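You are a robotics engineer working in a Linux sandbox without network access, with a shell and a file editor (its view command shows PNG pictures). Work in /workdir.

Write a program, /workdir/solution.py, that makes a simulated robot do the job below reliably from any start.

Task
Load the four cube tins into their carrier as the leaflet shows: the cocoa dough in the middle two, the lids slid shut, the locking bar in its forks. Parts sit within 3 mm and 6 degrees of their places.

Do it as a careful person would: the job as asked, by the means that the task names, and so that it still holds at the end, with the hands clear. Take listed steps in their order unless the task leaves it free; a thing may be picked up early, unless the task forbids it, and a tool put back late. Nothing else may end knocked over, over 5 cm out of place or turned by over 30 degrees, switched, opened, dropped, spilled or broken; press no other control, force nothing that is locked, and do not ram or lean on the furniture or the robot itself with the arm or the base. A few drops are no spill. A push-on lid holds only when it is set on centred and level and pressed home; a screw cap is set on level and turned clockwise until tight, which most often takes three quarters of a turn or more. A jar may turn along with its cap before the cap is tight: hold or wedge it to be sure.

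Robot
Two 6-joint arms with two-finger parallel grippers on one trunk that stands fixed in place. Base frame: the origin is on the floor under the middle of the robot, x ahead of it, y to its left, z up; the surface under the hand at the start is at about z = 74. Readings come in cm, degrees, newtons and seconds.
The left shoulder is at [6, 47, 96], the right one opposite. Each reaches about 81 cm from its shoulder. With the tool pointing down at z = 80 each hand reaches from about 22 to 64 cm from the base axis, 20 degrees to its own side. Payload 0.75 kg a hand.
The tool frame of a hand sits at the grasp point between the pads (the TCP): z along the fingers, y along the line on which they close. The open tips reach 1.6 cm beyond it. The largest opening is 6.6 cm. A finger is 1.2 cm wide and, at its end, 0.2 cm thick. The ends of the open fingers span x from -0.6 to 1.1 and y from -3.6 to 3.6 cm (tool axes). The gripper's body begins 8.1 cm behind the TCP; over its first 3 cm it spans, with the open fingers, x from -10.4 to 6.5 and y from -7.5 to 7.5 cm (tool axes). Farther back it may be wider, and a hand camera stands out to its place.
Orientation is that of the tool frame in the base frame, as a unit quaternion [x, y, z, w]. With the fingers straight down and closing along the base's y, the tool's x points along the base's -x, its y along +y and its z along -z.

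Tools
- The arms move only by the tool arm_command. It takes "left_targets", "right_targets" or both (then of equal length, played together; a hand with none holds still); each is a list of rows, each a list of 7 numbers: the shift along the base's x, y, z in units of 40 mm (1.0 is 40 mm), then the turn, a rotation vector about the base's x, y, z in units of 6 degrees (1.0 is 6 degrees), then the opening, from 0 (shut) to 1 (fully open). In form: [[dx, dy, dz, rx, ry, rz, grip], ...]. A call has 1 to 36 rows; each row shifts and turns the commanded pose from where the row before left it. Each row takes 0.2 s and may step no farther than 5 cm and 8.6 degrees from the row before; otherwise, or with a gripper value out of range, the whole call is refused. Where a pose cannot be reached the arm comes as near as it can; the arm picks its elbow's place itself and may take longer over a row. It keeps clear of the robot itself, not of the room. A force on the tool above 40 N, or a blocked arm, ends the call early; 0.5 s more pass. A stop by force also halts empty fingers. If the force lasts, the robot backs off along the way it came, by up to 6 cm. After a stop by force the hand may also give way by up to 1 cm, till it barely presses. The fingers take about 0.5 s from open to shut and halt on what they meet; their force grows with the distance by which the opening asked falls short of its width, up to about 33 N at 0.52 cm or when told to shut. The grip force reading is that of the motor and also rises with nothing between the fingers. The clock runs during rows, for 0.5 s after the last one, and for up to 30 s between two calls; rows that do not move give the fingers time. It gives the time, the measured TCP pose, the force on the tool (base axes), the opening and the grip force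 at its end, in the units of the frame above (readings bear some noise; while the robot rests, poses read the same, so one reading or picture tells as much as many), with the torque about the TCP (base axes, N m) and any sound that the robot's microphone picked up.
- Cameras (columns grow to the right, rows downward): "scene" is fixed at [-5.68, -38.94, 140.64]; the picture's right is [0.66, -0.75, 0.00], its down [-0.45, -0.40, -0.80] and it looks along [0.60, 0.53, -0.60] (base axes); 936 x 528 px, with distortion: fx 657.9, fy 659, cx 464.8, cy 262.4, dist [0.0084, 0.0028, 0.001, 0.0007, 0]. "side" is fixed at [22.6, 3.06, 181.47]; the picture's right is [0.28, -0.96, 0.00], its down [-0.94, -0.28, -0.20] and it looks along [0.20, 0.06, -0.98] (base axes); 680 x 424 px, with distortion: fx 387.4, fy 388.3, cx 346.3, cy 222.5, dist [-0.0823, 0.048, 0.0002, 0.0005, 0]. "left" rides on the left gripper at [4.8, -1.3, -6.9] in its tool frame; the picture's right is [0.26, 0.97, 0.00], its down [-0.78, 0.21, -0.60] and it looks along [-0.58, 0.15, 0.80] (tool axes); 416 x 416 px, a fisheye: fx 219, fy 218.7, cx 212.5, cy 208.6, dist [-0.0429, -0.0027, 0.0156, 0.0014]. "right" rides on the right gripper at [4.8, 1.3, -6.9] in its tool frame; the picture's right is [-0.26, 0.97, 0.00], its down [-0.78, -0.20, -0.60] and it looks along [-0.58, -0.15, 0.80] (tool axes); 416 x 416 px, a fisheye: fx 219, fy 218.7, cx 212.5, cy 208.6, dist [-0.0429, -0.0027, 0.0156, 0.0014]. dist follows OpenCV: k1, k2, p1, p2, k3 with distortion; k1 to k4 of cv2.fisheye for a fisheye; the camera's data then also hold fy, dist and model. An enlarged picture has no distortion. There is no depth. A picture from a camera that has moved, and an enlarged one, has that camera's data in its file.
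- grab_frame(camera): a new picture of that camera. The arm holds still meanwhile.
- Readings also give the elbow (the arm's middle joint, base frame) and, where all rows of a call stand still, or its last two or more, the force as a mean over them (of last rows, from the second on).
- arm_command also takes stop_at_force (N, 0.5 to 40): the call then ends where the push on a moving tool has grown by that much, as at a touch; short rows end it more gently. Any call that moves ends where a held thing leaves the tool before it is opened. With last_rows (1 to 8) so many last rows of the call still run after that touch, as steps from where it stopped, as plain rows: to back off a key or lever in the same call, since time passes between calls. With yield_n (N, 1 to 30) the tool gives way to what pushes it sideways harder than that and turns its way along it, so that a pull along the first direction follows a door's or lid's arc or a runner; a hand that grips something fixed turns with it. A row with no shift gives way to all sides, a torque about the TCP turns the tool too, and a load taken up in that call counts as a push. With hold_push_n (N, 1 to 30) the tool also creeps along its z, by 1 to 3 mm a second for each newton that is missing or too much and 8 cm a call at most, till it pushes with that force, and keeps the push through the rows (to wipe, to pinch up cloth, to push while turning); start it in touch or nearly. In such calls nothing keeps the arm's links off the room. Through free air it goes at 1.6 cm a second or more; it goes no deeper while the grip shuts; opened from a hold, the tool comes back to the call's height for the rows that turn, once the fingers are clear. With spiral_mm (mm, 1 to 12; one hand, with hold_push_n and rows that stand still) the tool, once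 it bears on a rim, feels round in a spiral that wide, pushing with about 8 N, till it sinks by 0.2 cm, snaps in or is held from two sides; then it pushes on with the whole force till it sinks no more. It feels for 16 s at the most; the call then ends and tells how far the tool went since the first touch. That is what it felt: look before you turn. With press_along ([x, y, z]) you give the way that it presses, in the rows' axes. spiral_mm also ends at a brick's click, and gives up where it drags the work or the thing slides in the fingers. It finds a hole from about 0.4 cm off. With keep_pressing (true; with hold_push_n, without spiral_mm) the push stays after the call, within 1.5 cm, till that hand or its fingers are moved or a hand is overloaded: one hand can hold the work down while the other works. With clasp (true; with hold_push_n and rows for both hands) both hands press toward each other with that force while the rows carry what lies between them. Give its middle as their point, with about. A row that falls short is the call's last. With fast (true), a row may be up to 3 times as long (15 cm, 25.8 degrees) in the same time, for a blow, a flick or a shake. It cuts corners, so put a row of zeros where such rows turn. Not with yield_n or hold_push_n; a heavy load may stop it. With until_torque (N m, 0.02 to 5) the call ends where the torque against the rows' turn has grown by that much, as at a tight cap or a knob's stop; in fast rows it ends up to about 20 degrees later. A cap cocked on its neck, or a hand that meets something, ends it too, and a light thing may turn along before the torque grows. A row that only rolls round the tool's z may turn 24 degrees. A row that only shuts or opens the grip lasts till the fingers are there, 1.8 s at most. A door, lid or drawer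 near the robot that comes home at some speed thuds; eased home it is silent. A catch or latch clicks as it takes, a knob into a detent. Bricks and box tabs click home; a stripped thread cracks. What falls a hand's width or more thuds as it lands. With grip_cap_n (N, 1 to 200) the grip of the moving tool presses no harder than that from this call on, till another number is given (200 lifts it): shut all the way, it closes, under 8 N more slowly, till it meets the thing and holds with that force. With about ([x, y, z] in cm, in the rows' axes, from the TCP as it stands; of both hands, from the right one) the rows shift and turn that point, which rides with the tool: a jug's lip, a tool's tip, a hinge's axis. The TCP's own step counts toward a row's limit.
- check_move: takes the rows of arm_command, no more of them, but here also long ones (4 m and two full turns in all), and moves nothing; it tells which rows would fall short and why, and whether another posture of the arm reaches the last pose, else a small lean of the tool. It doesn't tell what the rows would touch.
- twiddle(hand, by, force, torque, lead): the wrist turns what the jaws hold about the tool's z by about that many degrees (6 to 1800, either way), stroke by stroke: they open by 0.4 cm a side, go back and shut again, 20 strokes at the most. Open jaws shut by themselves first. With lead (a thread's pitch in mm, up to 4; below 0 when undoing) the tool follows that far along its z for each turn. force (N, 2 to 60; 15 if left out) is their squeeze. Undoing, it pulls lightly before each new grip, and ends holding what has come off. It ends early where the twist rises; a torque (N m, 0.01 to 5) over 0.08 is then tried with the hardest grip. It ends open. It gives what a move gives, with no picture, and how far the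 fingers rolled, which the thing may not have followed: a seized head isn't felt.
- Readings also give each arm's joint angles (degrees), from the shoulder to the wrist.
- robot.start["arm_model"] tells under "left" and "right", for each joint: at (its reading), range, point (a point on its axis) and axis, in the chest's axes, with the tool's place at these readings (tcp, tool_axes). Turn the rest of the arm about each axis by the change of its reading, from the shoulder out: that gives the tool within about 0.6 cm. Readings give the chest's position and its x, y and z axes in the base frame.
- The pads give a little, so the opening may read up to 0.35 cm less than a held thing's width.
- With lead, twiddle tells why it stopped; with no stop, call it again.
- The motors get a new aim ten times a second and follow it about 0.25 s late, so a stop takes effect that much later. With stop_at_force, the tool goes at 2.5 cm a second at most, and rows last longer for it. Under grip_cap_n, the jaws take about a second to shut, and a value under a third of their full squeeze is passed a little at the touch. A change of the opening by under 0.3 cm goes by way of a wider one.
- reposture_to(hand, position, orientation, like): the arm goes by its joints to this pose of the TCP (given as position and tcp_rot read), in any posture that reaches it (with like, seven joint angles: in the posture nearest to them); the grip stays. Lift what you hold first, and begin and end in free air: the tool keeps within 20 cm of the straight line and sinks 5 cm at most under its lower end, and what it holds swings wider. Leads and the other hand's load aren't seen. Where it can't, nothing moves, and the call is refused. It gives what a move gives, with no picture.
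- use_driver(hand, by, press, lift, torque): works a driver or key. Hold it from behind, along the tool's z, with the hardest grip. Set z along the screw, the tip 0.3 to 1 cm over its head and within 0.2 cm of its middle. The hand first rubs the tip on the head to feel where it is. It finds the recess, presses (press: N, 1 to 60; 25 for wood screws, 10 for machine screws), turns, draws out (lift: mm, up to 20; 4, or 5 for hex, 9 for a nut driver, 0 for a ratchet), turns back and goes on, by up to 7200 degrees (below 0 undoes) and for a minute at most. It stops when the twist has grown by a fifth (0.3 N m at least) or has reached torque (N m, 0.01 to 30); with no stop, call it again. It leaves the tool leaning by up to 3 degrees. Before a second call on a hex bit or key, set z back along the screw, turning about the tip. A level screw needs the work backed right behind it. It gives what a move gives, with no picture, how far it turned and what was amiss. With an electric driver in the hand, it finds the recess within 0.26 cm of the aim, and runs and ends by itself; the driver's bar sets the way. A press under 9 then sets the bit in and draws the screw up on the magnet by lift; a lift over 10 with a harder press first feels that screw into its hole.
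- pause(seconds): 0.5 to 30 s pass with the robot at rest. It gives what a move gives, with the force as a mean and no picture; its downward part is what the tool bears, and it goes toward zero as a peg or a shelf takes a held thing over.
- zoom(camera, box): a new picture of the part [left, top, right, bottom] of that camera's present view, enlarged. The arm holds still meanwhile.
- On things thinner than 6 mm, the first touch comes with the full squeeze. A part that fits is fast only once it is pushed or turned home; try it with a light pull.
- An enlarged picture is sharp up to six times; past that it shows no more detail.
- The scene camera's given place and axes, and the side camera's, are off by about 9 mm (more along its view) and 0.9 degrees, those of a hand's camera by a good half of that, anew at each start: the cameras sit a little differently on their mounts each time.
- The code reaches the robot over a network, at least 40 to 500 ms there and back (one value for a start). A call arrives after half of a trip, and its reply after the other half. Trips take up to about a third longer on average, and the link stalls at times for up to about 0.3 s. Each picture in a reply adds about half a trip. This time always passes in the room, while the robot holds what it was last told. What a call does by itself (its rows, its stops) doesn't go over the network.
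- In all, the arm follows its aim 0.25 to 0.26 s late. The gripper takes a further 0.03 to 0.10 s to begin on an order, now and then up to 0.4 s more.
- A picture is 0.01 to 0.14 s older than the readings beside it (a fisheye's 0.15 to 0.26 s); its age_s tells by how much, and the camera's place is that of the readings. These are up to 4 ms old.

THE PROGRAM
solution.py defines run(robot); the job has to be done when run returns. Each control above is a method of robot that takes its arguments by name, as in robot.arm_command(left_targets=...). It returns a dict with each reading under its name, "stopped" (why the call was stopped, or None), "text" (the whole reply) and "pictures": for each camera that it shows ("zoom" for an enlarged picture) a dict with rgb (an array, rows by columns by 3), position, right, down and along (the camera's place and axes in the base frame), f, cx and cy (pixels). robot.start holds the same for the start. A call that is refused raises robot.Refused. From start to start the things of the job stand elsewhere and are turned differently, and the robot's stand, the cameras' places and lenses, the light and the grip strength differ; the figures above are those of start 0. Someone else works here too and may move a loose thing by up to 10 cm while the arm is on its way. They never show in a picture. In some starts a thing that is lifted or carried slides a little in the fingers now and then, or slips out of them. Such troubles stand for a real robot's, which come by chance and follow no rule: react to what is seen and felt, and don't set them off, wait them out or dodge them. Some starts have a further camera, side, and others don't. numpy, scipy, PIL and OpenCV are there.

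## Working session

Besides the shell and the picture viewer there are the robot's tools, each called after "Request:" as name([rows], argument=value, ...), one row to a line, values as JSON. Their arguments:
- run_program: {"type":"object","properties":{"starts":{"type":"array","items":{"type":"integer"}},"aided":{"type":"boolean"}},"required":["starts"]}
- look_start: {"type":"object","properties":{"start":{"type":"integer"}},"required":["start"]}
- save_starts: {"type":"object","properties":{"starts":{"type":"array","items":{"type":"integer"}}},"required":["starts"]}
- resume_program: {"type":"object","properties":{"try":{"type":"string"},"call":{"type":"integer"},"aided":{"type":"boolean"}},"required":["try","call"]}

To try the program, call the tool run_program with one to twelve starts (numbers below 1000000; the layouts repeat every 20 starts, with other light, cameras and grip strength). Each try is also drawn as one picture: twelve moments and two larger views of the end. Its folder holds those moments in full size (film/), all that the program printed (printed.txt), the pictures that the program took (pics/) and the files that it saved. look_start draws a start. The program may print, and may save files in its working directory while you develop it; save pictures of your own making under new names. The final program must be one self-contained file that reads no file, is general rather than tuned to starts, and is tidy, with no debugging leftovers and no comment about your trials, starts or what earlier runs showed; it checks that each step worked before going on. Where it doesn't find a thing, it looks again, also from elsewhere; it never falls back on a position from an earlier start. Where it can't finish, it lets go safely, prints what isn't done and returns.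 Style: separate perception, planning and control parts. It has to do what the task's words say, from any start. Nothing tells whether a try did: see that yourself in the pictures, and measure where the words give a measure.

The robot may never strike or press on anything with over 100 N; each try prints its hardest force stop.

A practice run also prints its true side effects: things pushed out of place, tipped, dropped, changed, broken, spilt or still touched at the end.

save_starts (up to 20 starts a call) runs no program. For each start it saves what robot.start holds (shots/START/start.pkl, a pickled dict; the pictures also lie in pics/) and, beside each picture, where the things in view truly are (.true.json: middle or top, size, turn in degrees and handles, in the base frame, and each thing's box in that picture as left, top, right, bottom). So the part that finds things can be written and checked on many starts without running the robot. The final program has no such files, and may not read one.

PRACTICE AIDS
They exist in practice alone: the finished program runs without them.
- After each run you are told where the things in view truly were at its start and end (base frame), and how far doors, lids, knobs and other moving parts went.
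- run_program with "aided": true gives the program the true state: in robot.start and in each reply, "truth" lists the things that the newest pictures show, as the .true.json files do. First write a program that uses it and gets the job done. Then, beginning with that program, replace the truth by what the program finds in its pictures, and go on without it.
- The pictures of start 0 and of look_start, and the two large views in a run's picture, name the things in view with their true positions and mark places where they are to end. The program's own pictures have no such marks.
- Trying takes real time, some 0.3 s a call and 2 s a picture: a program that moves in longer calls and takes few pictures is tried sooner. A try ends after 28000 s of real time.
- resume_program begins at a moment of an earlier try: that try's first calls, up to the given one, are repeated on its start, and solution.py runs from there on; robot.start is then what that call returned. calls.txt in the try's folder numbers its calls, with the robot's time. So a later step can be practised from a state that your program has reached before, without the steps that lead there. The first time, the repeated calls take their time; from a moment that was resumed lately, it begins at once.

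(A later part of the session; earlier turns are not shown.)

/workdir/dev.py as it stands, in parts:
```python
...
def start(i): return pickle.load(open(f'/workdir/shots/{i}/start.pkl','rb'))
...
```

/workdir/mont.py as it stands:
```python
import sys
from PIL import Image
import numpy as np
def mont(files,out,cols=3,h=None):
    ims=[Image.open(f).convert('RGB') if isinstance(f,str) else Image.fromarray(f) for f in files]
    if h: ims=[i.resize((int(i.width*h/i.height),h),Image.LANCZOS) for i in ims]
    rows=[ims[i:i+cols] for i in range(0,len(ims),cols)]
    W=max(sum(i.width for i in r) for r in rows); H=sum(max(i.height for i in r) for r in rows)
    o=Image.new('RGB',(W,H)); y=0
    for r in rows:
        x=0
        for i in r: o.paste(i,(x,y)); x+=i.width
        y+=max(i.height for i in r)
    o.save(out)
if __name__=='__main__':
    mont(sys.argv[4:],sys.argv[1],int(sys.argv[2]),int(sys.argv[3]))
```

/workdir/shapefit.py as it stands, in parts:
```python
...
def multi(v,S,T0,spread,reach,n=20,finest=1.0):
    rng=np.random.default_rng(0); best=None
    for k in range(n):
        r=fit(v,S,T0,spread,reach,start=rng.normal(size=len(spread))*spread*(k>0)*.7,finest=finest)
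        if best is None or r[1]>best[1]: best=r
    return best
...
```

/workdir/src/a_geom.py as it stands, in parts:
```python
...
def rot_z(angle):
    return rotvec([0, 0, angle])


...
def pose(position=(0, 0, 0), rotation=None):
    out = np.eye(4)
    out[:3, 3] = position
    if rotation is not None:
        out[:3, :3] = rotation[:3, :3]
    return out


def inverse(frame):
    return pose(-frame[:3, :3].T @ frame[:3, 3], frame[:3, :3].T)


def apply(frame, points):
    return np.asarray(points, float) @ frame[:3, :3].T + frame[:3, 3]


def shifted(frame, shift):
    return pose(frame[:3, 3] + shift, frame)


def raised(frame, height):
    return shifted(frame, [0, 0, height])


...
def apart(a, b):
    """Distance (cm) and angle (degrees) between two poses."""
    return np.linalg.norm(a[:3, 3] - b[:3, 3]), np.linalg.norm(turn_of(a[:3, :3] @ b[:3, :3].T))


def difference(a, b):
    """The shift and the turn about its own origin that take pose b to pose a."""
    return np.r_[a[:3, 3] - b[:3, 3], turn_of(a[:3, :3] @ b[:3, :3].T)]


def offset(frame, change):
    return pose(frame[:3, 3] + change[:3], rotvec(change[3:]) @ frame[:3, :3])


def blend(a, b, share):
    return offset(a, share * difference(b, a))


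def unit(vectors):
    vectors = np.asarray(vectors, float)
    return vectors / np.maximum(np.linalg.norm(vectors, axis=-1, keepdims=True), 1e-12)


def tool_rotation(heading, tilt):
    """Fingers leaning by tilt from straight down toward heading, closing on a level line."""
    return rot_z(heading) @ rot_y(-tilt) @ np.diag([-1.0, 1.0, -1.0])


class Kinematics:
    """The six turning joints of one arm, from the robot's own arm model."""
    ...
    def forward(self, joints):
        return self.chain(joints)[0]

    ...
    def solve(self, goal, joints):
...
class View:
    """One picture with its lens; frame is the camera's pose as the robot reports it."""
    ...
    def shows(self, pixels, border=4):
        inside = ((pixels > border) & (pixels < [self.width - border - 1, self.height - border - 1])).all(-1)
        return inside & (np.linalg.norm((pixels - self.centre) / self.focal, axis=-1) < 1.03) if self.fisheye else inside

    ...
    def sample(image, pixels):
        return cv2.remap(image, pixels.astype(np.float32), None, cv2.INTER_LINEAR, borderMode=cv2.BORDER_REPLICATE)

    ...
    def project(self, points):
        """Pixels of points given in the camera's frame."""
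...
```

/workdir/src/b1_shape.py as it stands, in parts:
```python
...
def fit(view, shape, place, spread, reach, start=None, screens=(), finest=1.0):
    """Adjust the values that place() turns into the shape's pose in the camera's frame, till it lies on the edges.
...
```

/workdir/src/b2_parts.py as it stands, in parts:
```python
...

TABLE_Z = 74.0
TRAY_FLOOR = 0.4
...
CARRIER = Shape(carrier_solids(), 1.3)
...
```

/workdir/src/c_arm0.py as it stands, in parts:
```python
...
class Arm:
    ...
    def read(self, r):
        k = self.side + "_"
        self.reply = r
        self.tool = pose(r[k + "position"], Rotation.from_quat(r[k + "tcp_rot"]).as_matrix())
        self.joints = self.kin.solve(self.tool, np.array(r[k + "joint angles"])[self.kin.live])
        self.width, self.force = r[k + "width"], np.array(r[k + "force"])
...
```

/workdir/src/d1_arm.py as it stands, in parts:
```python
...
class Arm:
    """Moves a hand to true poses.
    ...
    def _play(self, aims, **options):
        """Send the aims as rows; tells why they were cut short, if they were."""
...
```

View /workdir/pics/m.png

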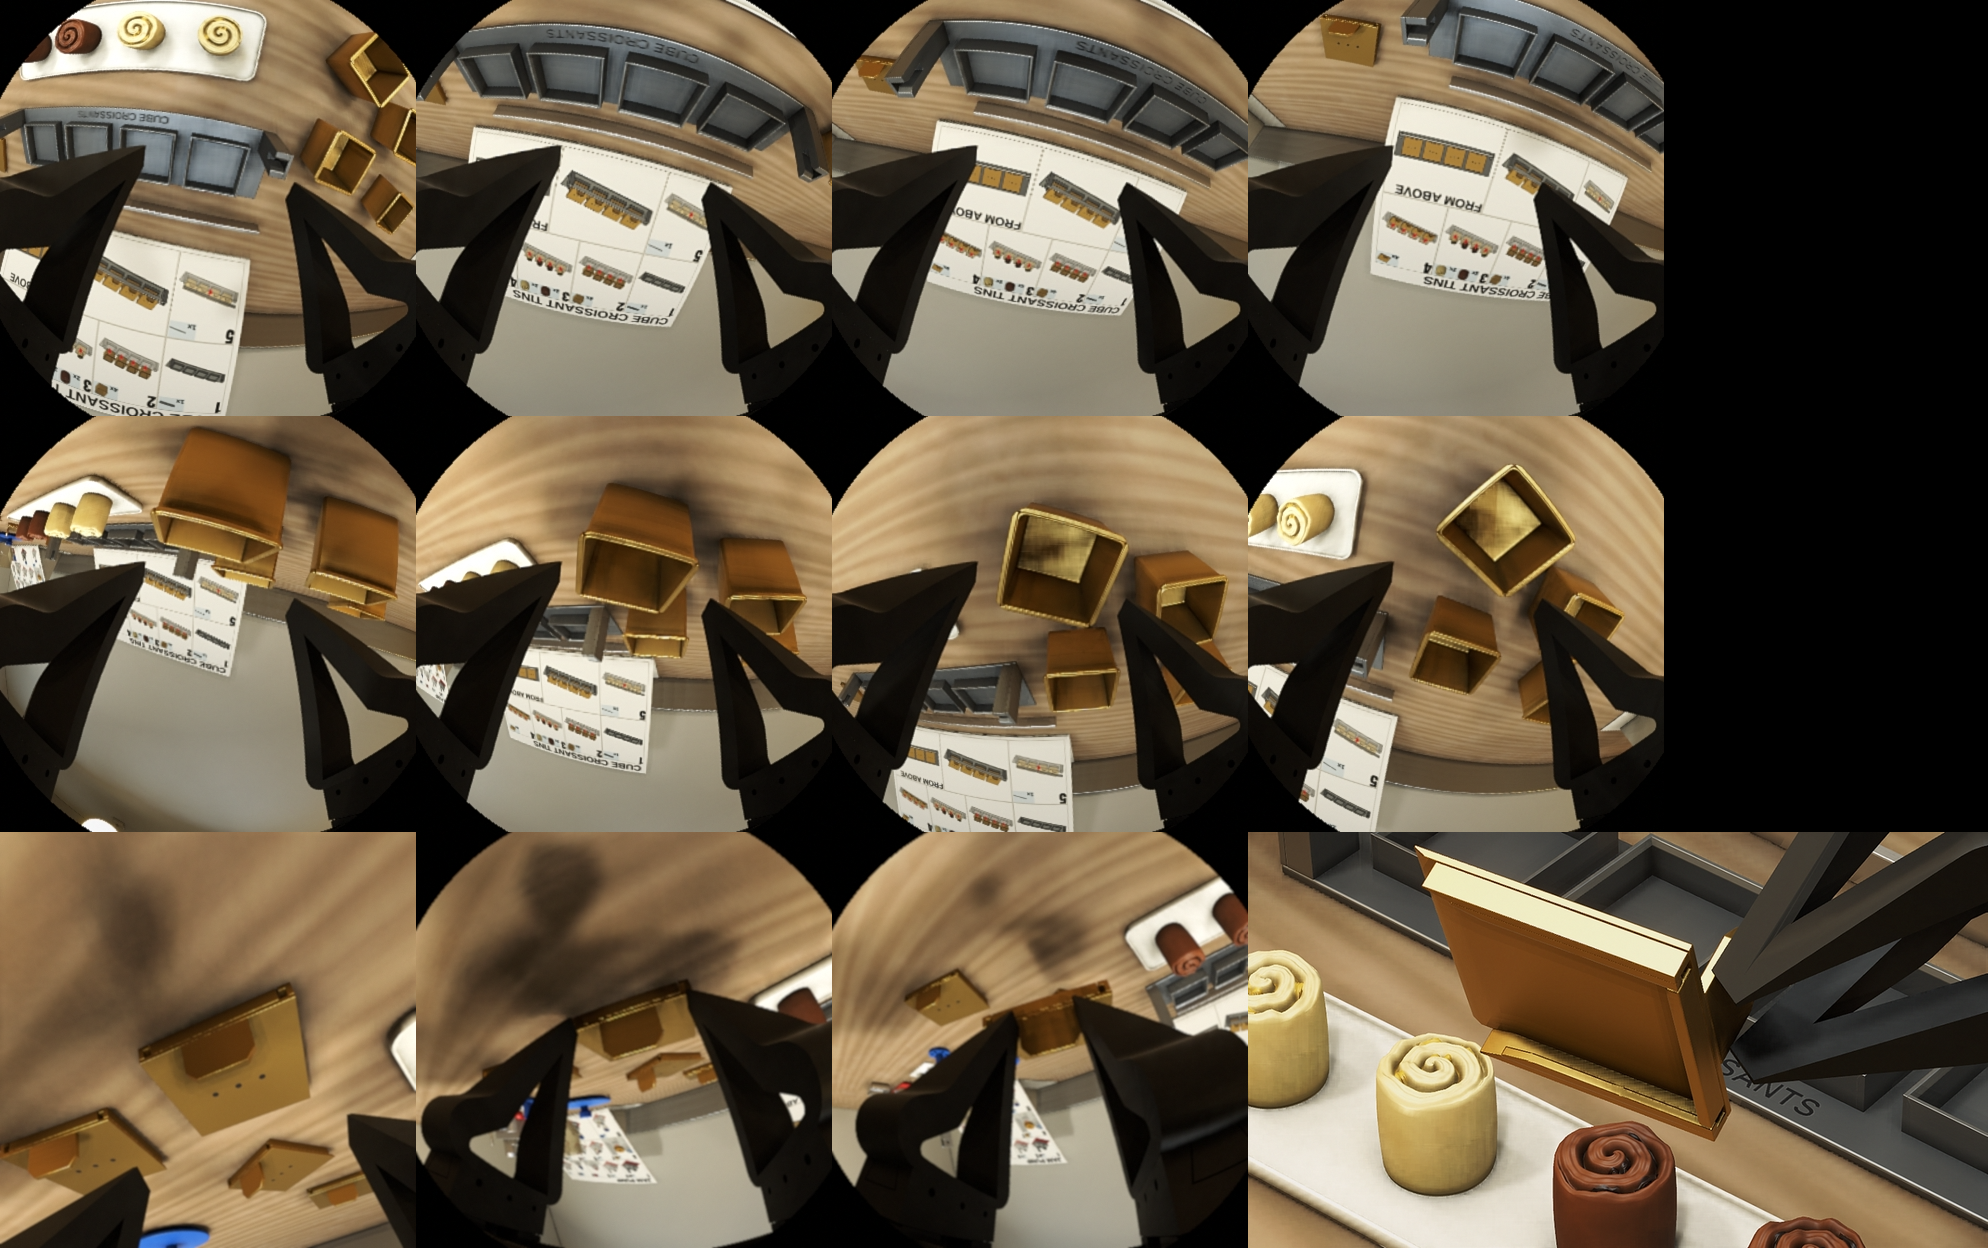

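View /workdir/runs/002_start0/leaf.png

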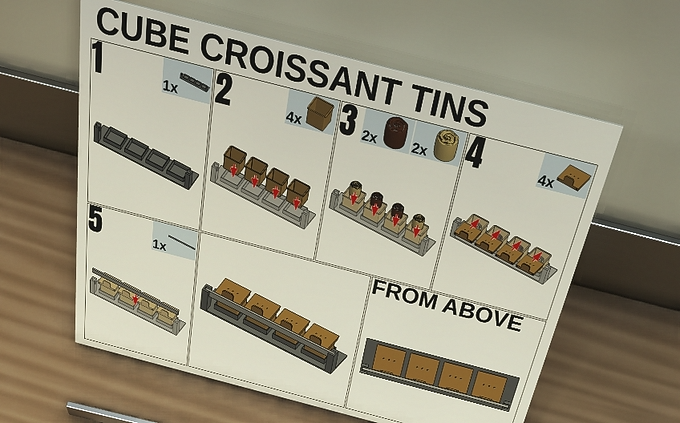

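```bash
cd /workdir && cat > exp6.py <<'EOF'

import pickle
def run(robot):
    np.set_printoptions(precision=2,suppress=True,linewidth=200,floatmode='fixed',sign=' ')
    L=Arm(robot,'left'); K=L.kinematics; log=[]; rng=np.random.default_rng(0)
    L.command=pose(L.reading[:3,3]+[0,0,.3],tool_rotation(0,0))
    BAND=np.array([.4,2.0,1.2,.7,.7,.7])
    for ip,T0 in enumerate([pose([44,42,90],tool_rotation(-20,10)),pose([57,28,89],tool_rotation(0,20)),pose([56,8,89],tool_rotation(0,40))]):
        L._play([T0]); q0=K.solve(T0,L.joints)
        up=K.solve(raised(T0,1.0),q0)-q0
        for pat,(n,least) in enumerate([(1,.5),(3,.5),(6,.5),(3,1.2)]):
            back=np.sign(up+1e-6)*(np.maximum(np.abs(up),least)+BAND)
            for k in range(7):
                T=offset(T0,rng.normal(size=6)*[.2,.2,.2,.4,.4,.4]); q=K.solve(T,q0)
                L._play([K.forward(q+back*a) for a in [1,1,1]+list(np.linspace(1,0,n+1)[1:])])
                a=(L.joints-q,difference(L.reading,T),L.reading.copy(),robot.grab_frame(camera='left')['pictures']['left'] if pat==1 and ip==1 else None)
                L._play([raised(T,-z) for z in (.5,1,1.5,2)]); T=raised(T,-2); q=K.solve(T,q)
                b=(L.joints-q,difference(L.reading,T),L.reading.copy(),robot.grab_frame(camera='left')['pictures']['left'] if pat==1 and ip==1 else None)
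                log.append((ip,pat,a,b))
    pickle.dump(log,open('log.pkl','wb'))
EOF
cat src/a_geom.py src/d1_arm.py exp6.py > solution.py
```

```text
(no output)
```

Request:
run_program(starts=[0,1])

```text
start 0: the program ran to its end; ended at 303 s after 185 calls; force stops 0; side effects: none; picture: runs/009_start0/film.png
truly, at the start (base frame, cm): tin carrier middle [60.6, 17.5, 77.2], turned -86.0 degrees; cube tin middle [43.7, 40.1, 76.7], turned -114.0 degrees; frozen plain dough roll middle [47.2, 25.8, 76.4], turned -85.0 degrees; sliding lid middle [42.2, -5.7, 75.4], turned -110.0 degrees; cube tin middle [47.5, 48.8, 76.7], turned -84.0 degrees; frozen cocoa dough roll middle [48.5, 11.8, 76.4], turned -15.0 degrees; sliding lid middle [40.8, -15.8, 75.4], turned -113.0 degrees; cube tin middle [54.4, 40.8, 76.7], turned -92.0 degrees; frozen cocoa dough roll middle [49.1, 4.9, 76.4], turned 55.0 degrees; sliding lid middle [64.9, -8.4, 75.4], turned -103.0 degrees; cube tin middle [57.3, 54.0, 76.7], turned -98.0 degrees; frozen plain dough roll middle [47.9, 18.8, 76.4], turned 125.0 degrees; sliding lid middle [53.2, -9.7, 75.4], turned -67.0 degrees; locking bar middle [68.6, 20.3, 74.8], turned -88.0 degrees; valve cage middle [46.5, -28.5, 75.5], turned -90.0 degrees; valve ball middle [48.5, -36.1, 75.5], turned -90.0 degrees
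truly, at the end (base frame, cm): tin carrier middle [60.6, 17.5, 77.2], turned -86.0 degrees; cube tin middle [43.7, 40.1, 76.7], turned -114.0 degrees; frozen plain dough roll middle [47.2, 25.8, 76.4], turned -85.0 degrees; sliding lid middle [42.2, -5.7, 75.4], turned -110.0 degrees; cube tin middle [47.5, 48.8, 76.7], turned -84.0 degrees; frozen cocoa dough roll middle [48.5, 11.8, 76.4], turned -15.0 degrees; sliding lid middle [40.8, -15.8, 75.4], turned -113.0 degrees; cube tin middle [54.4, 40.8, 76.7], turned -92.0 degrees; frozen cocoa dough roll middle [49.1, 4.9, 76.4], turned 55.0 degrees; sliding lid middle [64.9, -8.4, 75.4], turned -103.0 degrees; cube tin middle [57.3, 54.0, 76.7], turned -98.0 degrees; frozen plain dough roll middle [47.9, 18.8, 76.4], turned 125.0 degrees; sliding lid middle [53.2, -9.7, 75.4], turned -67.0 degrees; locking bar middle [68.6, 20.3, 74.8], turned -88.0 degrees; dough tray middle [48.2, 15.3, 74.4], turned -85.0 degrees; valve cage middle [46.5, -28.5, 75.5], turned -90.0 degrees

start 1: the program ran to its end; ended at 301 s after 185 calls; force stops 0; side effects: none; picture: runs/009_start1/film.png
truly, at the start (base frame, cm): tin carrier middle [58.7, 17.1, 77.2], turned -93.0 degrees; cube tin middle [40.3, 35.2, 76.7], turned -90.0 degrees; frozen plain dough roll middle [42.8, 25.5, 76.4], turned -90.0 degrees; sliding lid middle [42.9, -5.3, 75.4], turned -99.0 degrees; cube tin middle [34.1, 43.2, 76.7], turned -86.0 degrees; frozen cocoa dough roll middle [42.7, 11.5, 76.4], turned -20.0 degrees; sliding lid middle [33.4, -7.4, 75.4], turned -86.0 degrees; cube tin middle [59.2, 39.2, 76.7], turned -90.0 degrees; frozen cocoa dough roll middle [42.7, 4.5, 76.4], turned 50.0 degrees; sliding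 lid middle [54.0, -6.4, 75.4], turned -81.0 degrees; cube tin middle [47.9, 43.5, 76.7], turned -99.0 degrees; frozen plain dough roll middle [42.8, 18.5, 76.4], turned 120.0 degrees; sliding lid middle [65.7, -15.6, 75.4], turned -86.0 degrees; locking bar middle [69.1, 15.2, 74.8], turned -85.0 degrees; dough tray middle [42.8, 15.0, 74.4], turned -90.0 degrees; valve cage middle [46.5, -28.5, 75.5], turned -90.0 degrees
truly, at the end (base frame, cm): tin carrier middle [58.7, 17.1, 77.2], turned -93.0 degrees; cube tin middle [40.3, 35.2, 76.7], turned -90.0 degrees; frozen plain dough roll middle [42.8, 25.5, 76.4], turned -90.0 degrees; sliding lid middle [42.9, -5.3, 75.4], turned -99.0 degrees; cube tin middle [34.1, 43.2, 76.7], turned -86.0 degrees; frozen cocoa dough roll middle [42.7, 11.5, 76.4], turned -20.0 degrees; sliding lid middle [33.4, -7.4, 75.4], turned -86.0 degrees; cube tin middle [59.2, 39.2, 76.7], turned -90.0 degrees; frozen cocoa dough roll middle [42.7, 4.5, 76.4], turned 50.0 degrees; sliding lid middle [54.0, -6.4, 75.4], turned -81.0 degrees; cube tin middle [47.9, 43.5, 76.7], turned -99.0 degrees; frozen plain dough roll middle [42.8, 18.5, 76.4], turned 120.0 degrees; sliding lid middle [65.7, -15.6, 75.4], turned -86.0 degrees; locking bar middle [69.1, 15.2, 74.8], turned -85.0 degrees; dough tray middle [42.8, 15.0, 74.4], turned -90.0 degrees; leaflet middle [83.0, 12.2, 87.3], turned -87.0 degrees
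```

```bash
cd /workdir && cat > t10.py <<'EOF'
from dev import *
np.set_printoptions(precision=2,floatmode='fixed',sign=' ')
for s in (0,1):
    log=pickle.load(open(f'runs/009_start{s}/log.pkl','rb'))
    for ip in range(3):
        for pat in range(4):
            R=[l for l in log if l[0]==ip and l[1]==pat]
            A=np.array([l[2][0] for l in R]); C=np.array([l[2][1] for l in R]); D=np.array([l[3][1]-l[2][1] for l in R]);
            print(s,ip,pat,'q',A.mean(0),A.std(0),'xyz sd',C.std(0)[:3],'desc',D.mean(0)[:3],D.std(0)[:3])
EOF
python3 t10.py
```

```text
0 0 0 q [-0.05  0.15 -0.76  0.14  1.36  0.02] [ 0.13  0.07  0.14  0.17  0.13  0.18] xyz sd [ 0.05  0.06  0.04] desc [-0.00  0.03 -0.04] [ 0.05  0.04  0.05]
0 0 1 q [-0.10  0.24 -0.76  0.31  1.25 -0.14] [ 0.12  0.12  0.15  0.14  0.15  0.16] xyz sd [ 0.03  0.04  0.02] desc [-0.01  0.02 -0.01] [ 0.03  0.02  0.04]
0 0 2 q [-0.09  0.23 -0.77  0.31  1.24 -0.23] [ 0.04  0.06  0.13  0.10  0.17  0.12] xyz sd [ 0.03  0.03  0.03] desc [-0.00  0.03  0.00] [ 0.04  0.02  0.04]
0 0 3 q [ 0.01  0.15 -0.62  0.31  1.12 -0.17] [ 0.07  0.10  0.18  0.15  0.21  0.18] xyz sd [ 0.05  0.02  0.04] desc [ 0.00  0.03  0.02] [ 0.03  0.04  0.03]
0 1 0 q [-0.27  0.10 -0.29  1.06  0.70 -0.82] [ 0.12  0.07  0.15  0.16  0.18  0.18] xyz sd [ 0.07  0.07  0.06] desc [ 0.03 -0.03  0.00] [ 0.06  0.01  0.08]
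0 1 1 q [-0.25  0.21 -0.43  0.93  0.75 -0.66] [ 0.06  0.16  0.27  0.12  0.30  0.15] xyz sd [ 0.04  0.04  0.04] desc [ 0.00  0.00  0.01] [ 0.03  0.03  0.03]
0 1 2 q [-0.32  0.24 -0.43  1.09  0.78 -0.77] [ 0.09  0.09  0.14  0.11  0.20  0.12] xyz sd [ 0.04  0.06  0.07] desc [-0.02 -0.04  0.07] [ 0.06  0.03  0.09]
0 1 3 q [-0.25  0.26 -0.54  1.03  0.80 -0.63] [ 0.13  0.14  0.24  0.34  0.25  0.38] xyz sd [ 0.02  0.05  0.05] desc [-0.02  0.01  0.00] [ 0.04  0.03  0.04]
0 2 0 q [-0.19  0.24 -0.40  1.28  0.31 -0.99] [ 0.08  0.08  0.20  0.20  0.20  0.31] xyz sd [ 0.03  0.04  0.06] desc [-0.01 -0.01 -0.03] [ 0.04  0.03  0.07]
0 2 1 q [-0.20  0.16 -0.14  1.02  0.13 -0.68] [ 0.04  0.09  0.26  0.12  0.24  0.24] xyz sd [ 0.03  0.04  0.06] desc [-0.03 -0.01  0.04] [ 0.03  0.05  0.04]
0 2 2 q [-0.21  0.29 -0.38  1.06  0.38 -0.50] [ 0.06  0.08  0.10  0.09  0.13  0.05] xyz sd [ 0.03  0.04  0.04] desc [-0.03 -0.02  0.02] [ 0.06  0.05  0.05]
0 2 3 q [-0.13  0.27 -0.27  1.07  0.25 -0.48] [ 0.06  0.19  0.38  0.23  0.27  0.23] xyz sd [ 0.05  0.05  0.03] desc [ 0.01  0.04  0.02] [ 0.03  0.05  0.05]
1 0 0 q [ 0.27 -0.67 -0.09 -0.01  1.05 -0.04] [ 0.30  0.14  0.31  0.17  0.29  0.38] xyz sd [ 0.13  0.16  0.11] desc [ 0.06  0.08 -0.02] [ 0.08  0.06  0.10]
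1 0 1 q [ 0.16 -0.39 -0.27  0.09  1.07 -0.20] [ 0.08  0.08  0.18  0.19  0.29  0.22] xyz sd [ 0.05  0.06  0.08] desc [ 0.01  0.03  0.01] [ 0.07  0.03  0.07]
1 0 2 q [ 0.28 -0.43 -0.23  0.10  0.92 -0.16] [ 0.11  0.11  0.22  0.07  0.27  0.20] xyz sd [ 0.05  0.06  0.04] desc [-0.01  0.06  0.03] [ 0.04  0.04  0.08]
1 0 3 q [ 0.32 -0.36 -0.26 -0.03  1.06 -0.09] [ 0.18  0.12  0.10  0.10  0.12  0.19] xyz sd [ 0.06  0.11  0.05] desc [ 0.03  0.05 -0.00] [ 0.06  0.05  0.07]
1 1 0 q [-0.03 -0.32 -0.08  0.47  0.92 -0.48] [ 0.19  0.39  0.50  0.23  0.18  0.26] xyz sd [ 0.20  0.08  0.14] desc [ 0.03 -0.05 -0.07] [ 0.12  0.04  0.16]
1 1 1 q [ 0.02 -0.12 -0.11  0.38  0.70 -0.25] [ 0.12  0.10  0.15  0.09  0.16  0.12] xyz sd [ 0.05  0.10  0.04] desc [ 0.00 -0.03  0.04] [ 0.04  0.04  0.07]
1 1 2 q [ 0.01 -0.29  0.23  0.31  0.42 -0.28] [ 0.09  0.16  0.26  0.10  0.18  0.16] xyz sd [ 0.08  0.06  0.09] desc [ 0.03 -0.07  0.05] [ 0.10  0.06  0.10]
1 1 3 q [-0.01 -0.23 -0.04  0.42  0.69 -0.44] [ 0.13  0.12  0.37  0.20  0.36  0.28] xyz sd [ 0.07  0.11  0.11] desc [ 0.02 -0.06  0.02] [ 0.07  0.06  0.10]
1 2 0 q [-0.01  0.21 -0.89  0.86  1.06 -0.95] [ 0.13  0.23  0.52  0.27  0.28  0.36] xyz sd [ 0.12  0.11  0.10] desc [-0.10 -0.01 -0.11] [ 0.07  0.12  0.10]
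1 2 1 q [ 0.05 -0.16  0.07  0.41  0.46 -0.50] [ 0.07  0.16  0.30  0.14  0.21  0.24] xyz sd [ 0.09  0.04  0.02] desc [-0.01 -0.01 -0.00] [ 0.07  0.06  0.04]
1 2 2 q [ 0.03 -0.18  0.16  0.37  0.45 -0.37] [ 0.11  0.23  0.35  0.12  0.27  0.17] xyz sd [ 0.05  0.09  0.06] desc [-0.01 -0.03  0.01] [ 0.04  0.05  0.09]
1 2 3 q [ 0.09  0.02 -0.11  0.33  0.52 -0.30] [ 0.16  0.21  0.47  0.17  0.34  0.38] xyz sd [ 0.14  0.13  0.11] desc [-0.05 -0.00  0.01] [ 0.08  0.10  0.04]
```

```bash
cd /workdir && cat > t11.py <<'EOF'
from shapefit import *
exec(open('src/b2_parts.py').read())
np.set_printoptions(precision=2,floatmode='fixed',sign=' ')
for s,C in ((0,pose([60.6,17.5,74],rot_z(4))),(1,pose([58.7,17.1,74],rot_z(-3)))):
    log=pickle.load(open(f'runs/009_start{s}/log.pkl','rb')); e=None
    for l in log:
        for a in l[2:]:
            if a[3] is None: continue
            v=View(a[3]); M=inverse(a[2])@v.frame
            pl=lambda e: inverse(offset(a[2],e)@M)@C
            sp=np.array([1,1,1,4,4,4.])
            e,sup=multi(v,CARRIER,pl,sp,14,30) if e is None else fit(v,CARRIER,pl,sp,4,start=e)
            print(s,e,round(sup,2))
EOF
python3 t11.py
```

```text
0 [ 0.53 -0.26  0.24 -0.95  0.15  0.73] 0.76
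0 [ 0.47 -0.25  0.09 -0.97  0.04  0.72] 0.73
0 [ 0.55 -0.26  0.29 -1.05  0.01  0.70] 0.76
0 [ 0.50 -0.27  0.13 -0.98  0.04  0.69] 0.73
0 [ 0.53 -0.22  0.22 -1.07  0.10  0.78] 0.76
0 [ 0.42 -0.25  0.11 -0.90  0.00  0.74] 0.73
0 [ 0.55 -0.28  0.26 -0.96  0.14  0.76] 0.76
0 [ 0.46 -0.25  0.11 -0.92  0.02  0.74] 0.73
0 [ 0.51 -0.29  0.26 -0.88  0.13  0.72] 0.75
0 [ 0.47 -0.24  0.13 -0.99  0.06  0.74] 0.73
0 [ 0.57 -0.30  0.19 -0.91  0.20  0.73] 0.76
0 [ 0.47 -0.26  0.12 -0.89  0.03  0.75] 0.74
0 [ 0.51 -0.25  0.24 -0.83  0.25  0.85] 0.76
0 [ 0.46 -0.26  0.17 -0.93 -0.07  0.72] 0.73
1 [ 1.01  0.13  0.10 -2.92  2.67  4.24] 0.76
1 [ 0.89  0.07 -0.13 -2.42  2.52  4.27] 0.74
1 [ 0.98  0.09  0.10 -2.98  2.49  3.93] 0.75
1 [ 0.90  0.10 -0.13 -2.68  2.42  4.18] 0.73
1 [ 0.93  0.11  0.00 -2.84  2.52  4.00] 0.75
1 [ 0.93  0.09 -0.13 -2.56  2.50  4.24] 0.73
1 [ 0.98  0.16  0.01 -2.88  2.51  4.12] 0.76
1 [ 0.93  0.08 -0.12 -2.72  2.51  4.10] 0.73
1 [ 0.97  0.18 -0.04 -2.80  2.44  4.13] 0.75
1 [ 0.93  0.12 -0.06 -2.66  2.51  4.17] 0.74
1 [ 0.94  0.06 -0.01 -2.88  2.52  3.85] 0.76
1 [ 0.86  0.08 -0.12 -2.59  2.47  4.10] 0.74
1 [ 0.95  0.00  0.01 -2.79  2.67  3.92] 0.75
1 [ 0.89  0.03 -0.06 -2.48  2.58  4.26] 0.73
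```

```bash
cd /workdir && cat > t12.py <<'EOF'
from shapefit import *
exec(open('src/b2_parts.py').read())
ims=[]
for n in range(20):
    v=View(start(n)['pictures']['scene'])
    g=np.stack(np.meshgrid(np.arange(80,25,-.22),np.arange(75,-30,-.22),[75.0],indexing='ij'),-1)[:,:,0]
    px=v.project(apply(inverse(v.frame),g)); im=v.sample(v.rgb,px)*v.shows(px)[...,None]
    im=np.ascontiguousarray(im.astype(np.uint8)); cv2.putText(im,str(n),(5,20),0,.7,(255,0,255),2); ims.append(im)
mont(ims,'pics/m.png',4)
EOF
python3 t12.py
```

```text
(no output)
```

View /workdir/pics/m.png

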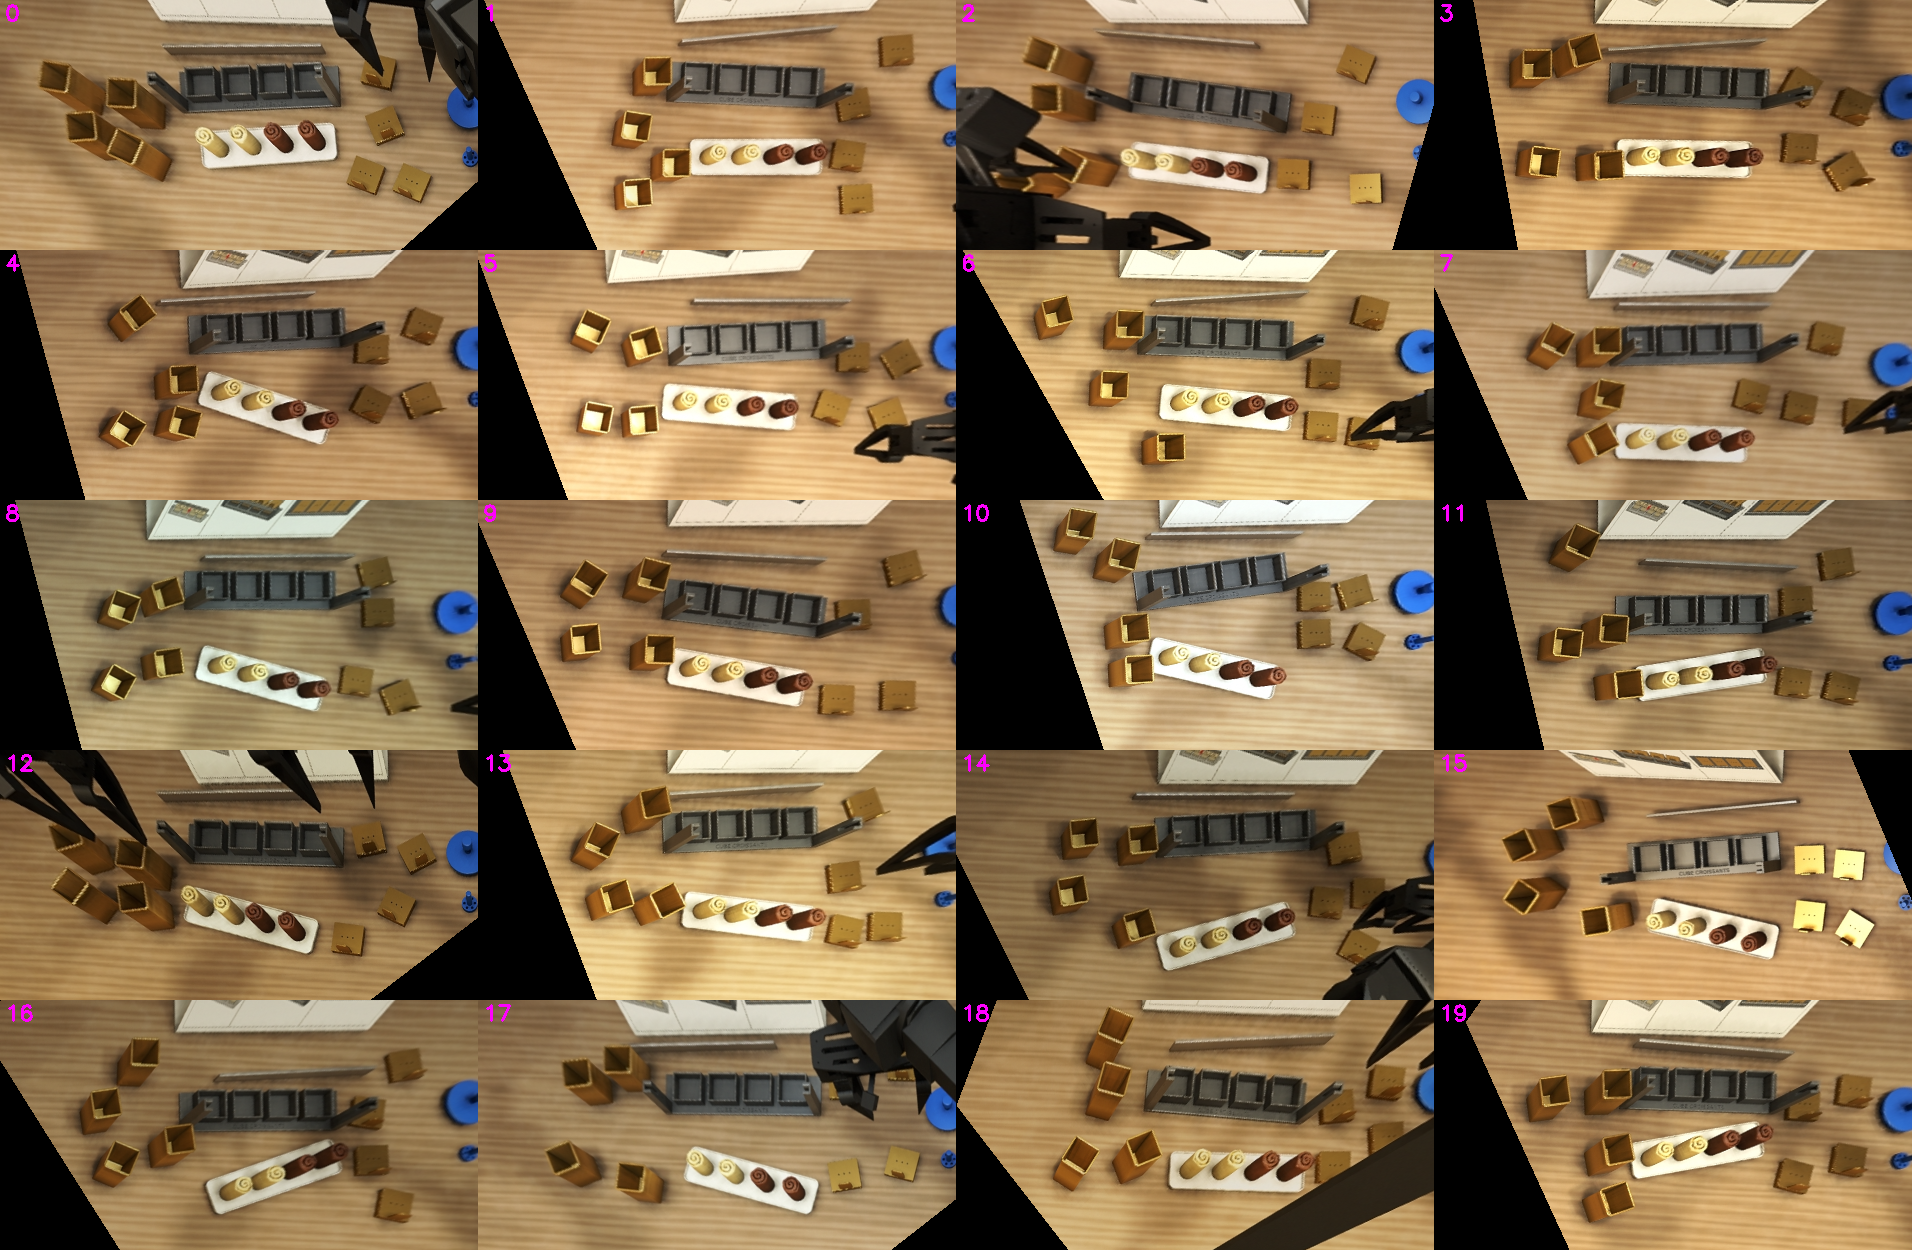

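```bash
cd /workdir && cat > src/d1_arm.py <<'EOF'


# ============================================================================
# Control: one arm, steered through its joints' friction
# ============================================================================

class Setback(Exception):
    """A step did not work out; it may be tried again."""


class Arm:
    """Moves a hand to true poses.

    reading is the pose that the motors report, tool the true one as far as the camera has shown it.
    A joint rests anywhere within a band round its aim, so each aim is led by half of that band.
    """

    BAND = np.array([0.2, 1.6, 0.9, 0.0, 0.0, 0.0])
    RUN_UP = np.array([0.6, 1.0, 0.8, 1.0, 1.0, 1.0])

    def __init__(self, robot, side):
        start = robot.start
        self.robot, self.side = robot, side
        self.kinematics = Kinematics(start["arm_model"][side], pose(start["chest position"], np.array(start["chest axes"]).T))
        self.error = np.zeros(6)
        self._read(start)
        self.command = self.reading.copy()
        self.opening = FULL_WIDTH
        self.lead = np.zeros(6)
        self.sag = np.zeros(6)

    def _read(self, reply):
        key = self.side + "_"
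        self.reading = pose(reply[key + "position"], Rotation.from_quat(reply[key + "tcp_rot"]).as_matrix())
        self.joints = self.kinematics.solve(self.reading, np.array(reply[key + "joint angles"])[self.kinematics.live])
        self.width = reply[key + "width"]

    @property
    def tool(self):
        return offset(self.reading, self.error)

    def _play(self, aims):
        """Send the aims as rows, and one more to come to rest."""
        rows, last = [], self.command
        for aim in aims + aims[-1:]:
            distance, angle = apart(aim, last)
            count = int(max(distance / 4.5, angle / 8)) + 1
            rows += [[*(difference(aim, last) / count / [4, 4, 4, 6, 6, 6]), self.opening / FULL_WIDTH]] * count
            last = aim
        for first in range(0, len(rows), 36):
            reply = self.robot.arm_command(**{self.side + "_targets": np.array(rows[first:first + 36]).tolist()})
            self._read(reply)
            if reply["stopped"]:
                self.command = offset(self.reading, -self.sag)
                self.lead[:] = 0
                raise Setback(f"the {self.side} arm was stopped: {reply['stopped']}")
        self.command = last

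    def move(self, *goals, pace=2.5, free=True):
        """Go in straight lines through the goals, pace cm a row. Only moves in free air teach the sag."""
        aims, last, joints, lead = [], self.reading, self.joints, self.lead
        for goal in goals:
            goal = offset(goal, -self.error)
            distance, angle = apart(goal, last)
            count = int(max(distance / pace, angle / min(7.0, 4 * pace))) + 1
            for step in range(1, count + 1):
                wanted = self.kinematics.solve(blend(last, goal, step / count), joints)
                lead = np.clip(lead + (wanted - joints) / 0.15, -1, 1)
                joints = wanted
                aims.append(offset(self.kinematics.forward(joints + lead * self.BAND / 2), -self.sag))
            last = goal
        self._play(aims)
        self.lead = lead
        if free:
            self.sag = difference(self.kinematics.forward(self.joints + lead * self.BAND / 2), self.command)

    def arrive(self, goal, way=(0, 0, -1)):
        """Reach the goal with a short run-up of every joint, so that each trails as it will on the way onward."""
        end = offset(goal, -self.error)
        joints = self.kinematics.solve(end, self.joints)
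        back = self.kinematics.solve(shifted(end, -0.8 * unit(way)), joints) - joints
        back = np.sign(back + 0.03) * np.maximum(np.abs(back), self.RUN_UP)
        start = offset(self.kinematics.forward(joints + back), self.error)
        self.move(start, start, goal, pace=max(0.6, apart(self.tool, start)[0] / 8))

    def grip(self, opening):
        self.opening = float(np.clip(opening, 0, FULL_WIDTH))
        self._play([self.command])
EOF
sed -i 's/^TABLE_Z = 74.0/TABLE_Z = 74.0\nFULL_WIDTH = 6.6/' src/b2_parts.py
cat > exp7.py <<'EOF'

import pickle
def run(robot):
    L=Arm(robot,'left'); R=Arm(robot,'right'); log=[]
    def grab(A,tag):
        r=robot.grab_frame(camera=A.side); log.append(dict(tag=tag,side=A.side,pic=r['pictures'][A.side],reading=A.reading,width=A.width,truth=r.get('truth')))
    for A,P,h,t in [(L,[42,42,97],0,10),(L,[56,42,97],0,10),(L,[56,26,92],-10,15),(L,[54,9,92],-10,22),(L,[42,14,97],-10,10),(R,[42,-9,97],10,10),(R,[56,-11,97],10,20)]:
        A.move(pose(P,tool_rotation(h,t)),pace=4); A.arrive(pose(P,tool_rotation(h,t))); grab(A,'survey')
    L.move(pose([45,30,92],tool_rotation(0,0)))
    S=View(robot.start['pictures']['scene']); u=S.project(apply(inverse(S.frame)@L.reading,[0,0,-6]))
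    z=robot.zoom(camera='scene',box=[int(max(0,u[0]-160)),int(max(0,u[1]-90)),int(min(936,u[0]+160)),int(min(528,u[1]+90))])['pictures']['zoom']
    pickle.dump((robot.start,log,z,L.reading),open('log.pkl','wb'))
EOF
cat src/a_geom.py src/b1_shape.py src/b2_parts.py src/d1_arm.py exp7.py > solution.py
```

```text
(no output)
```

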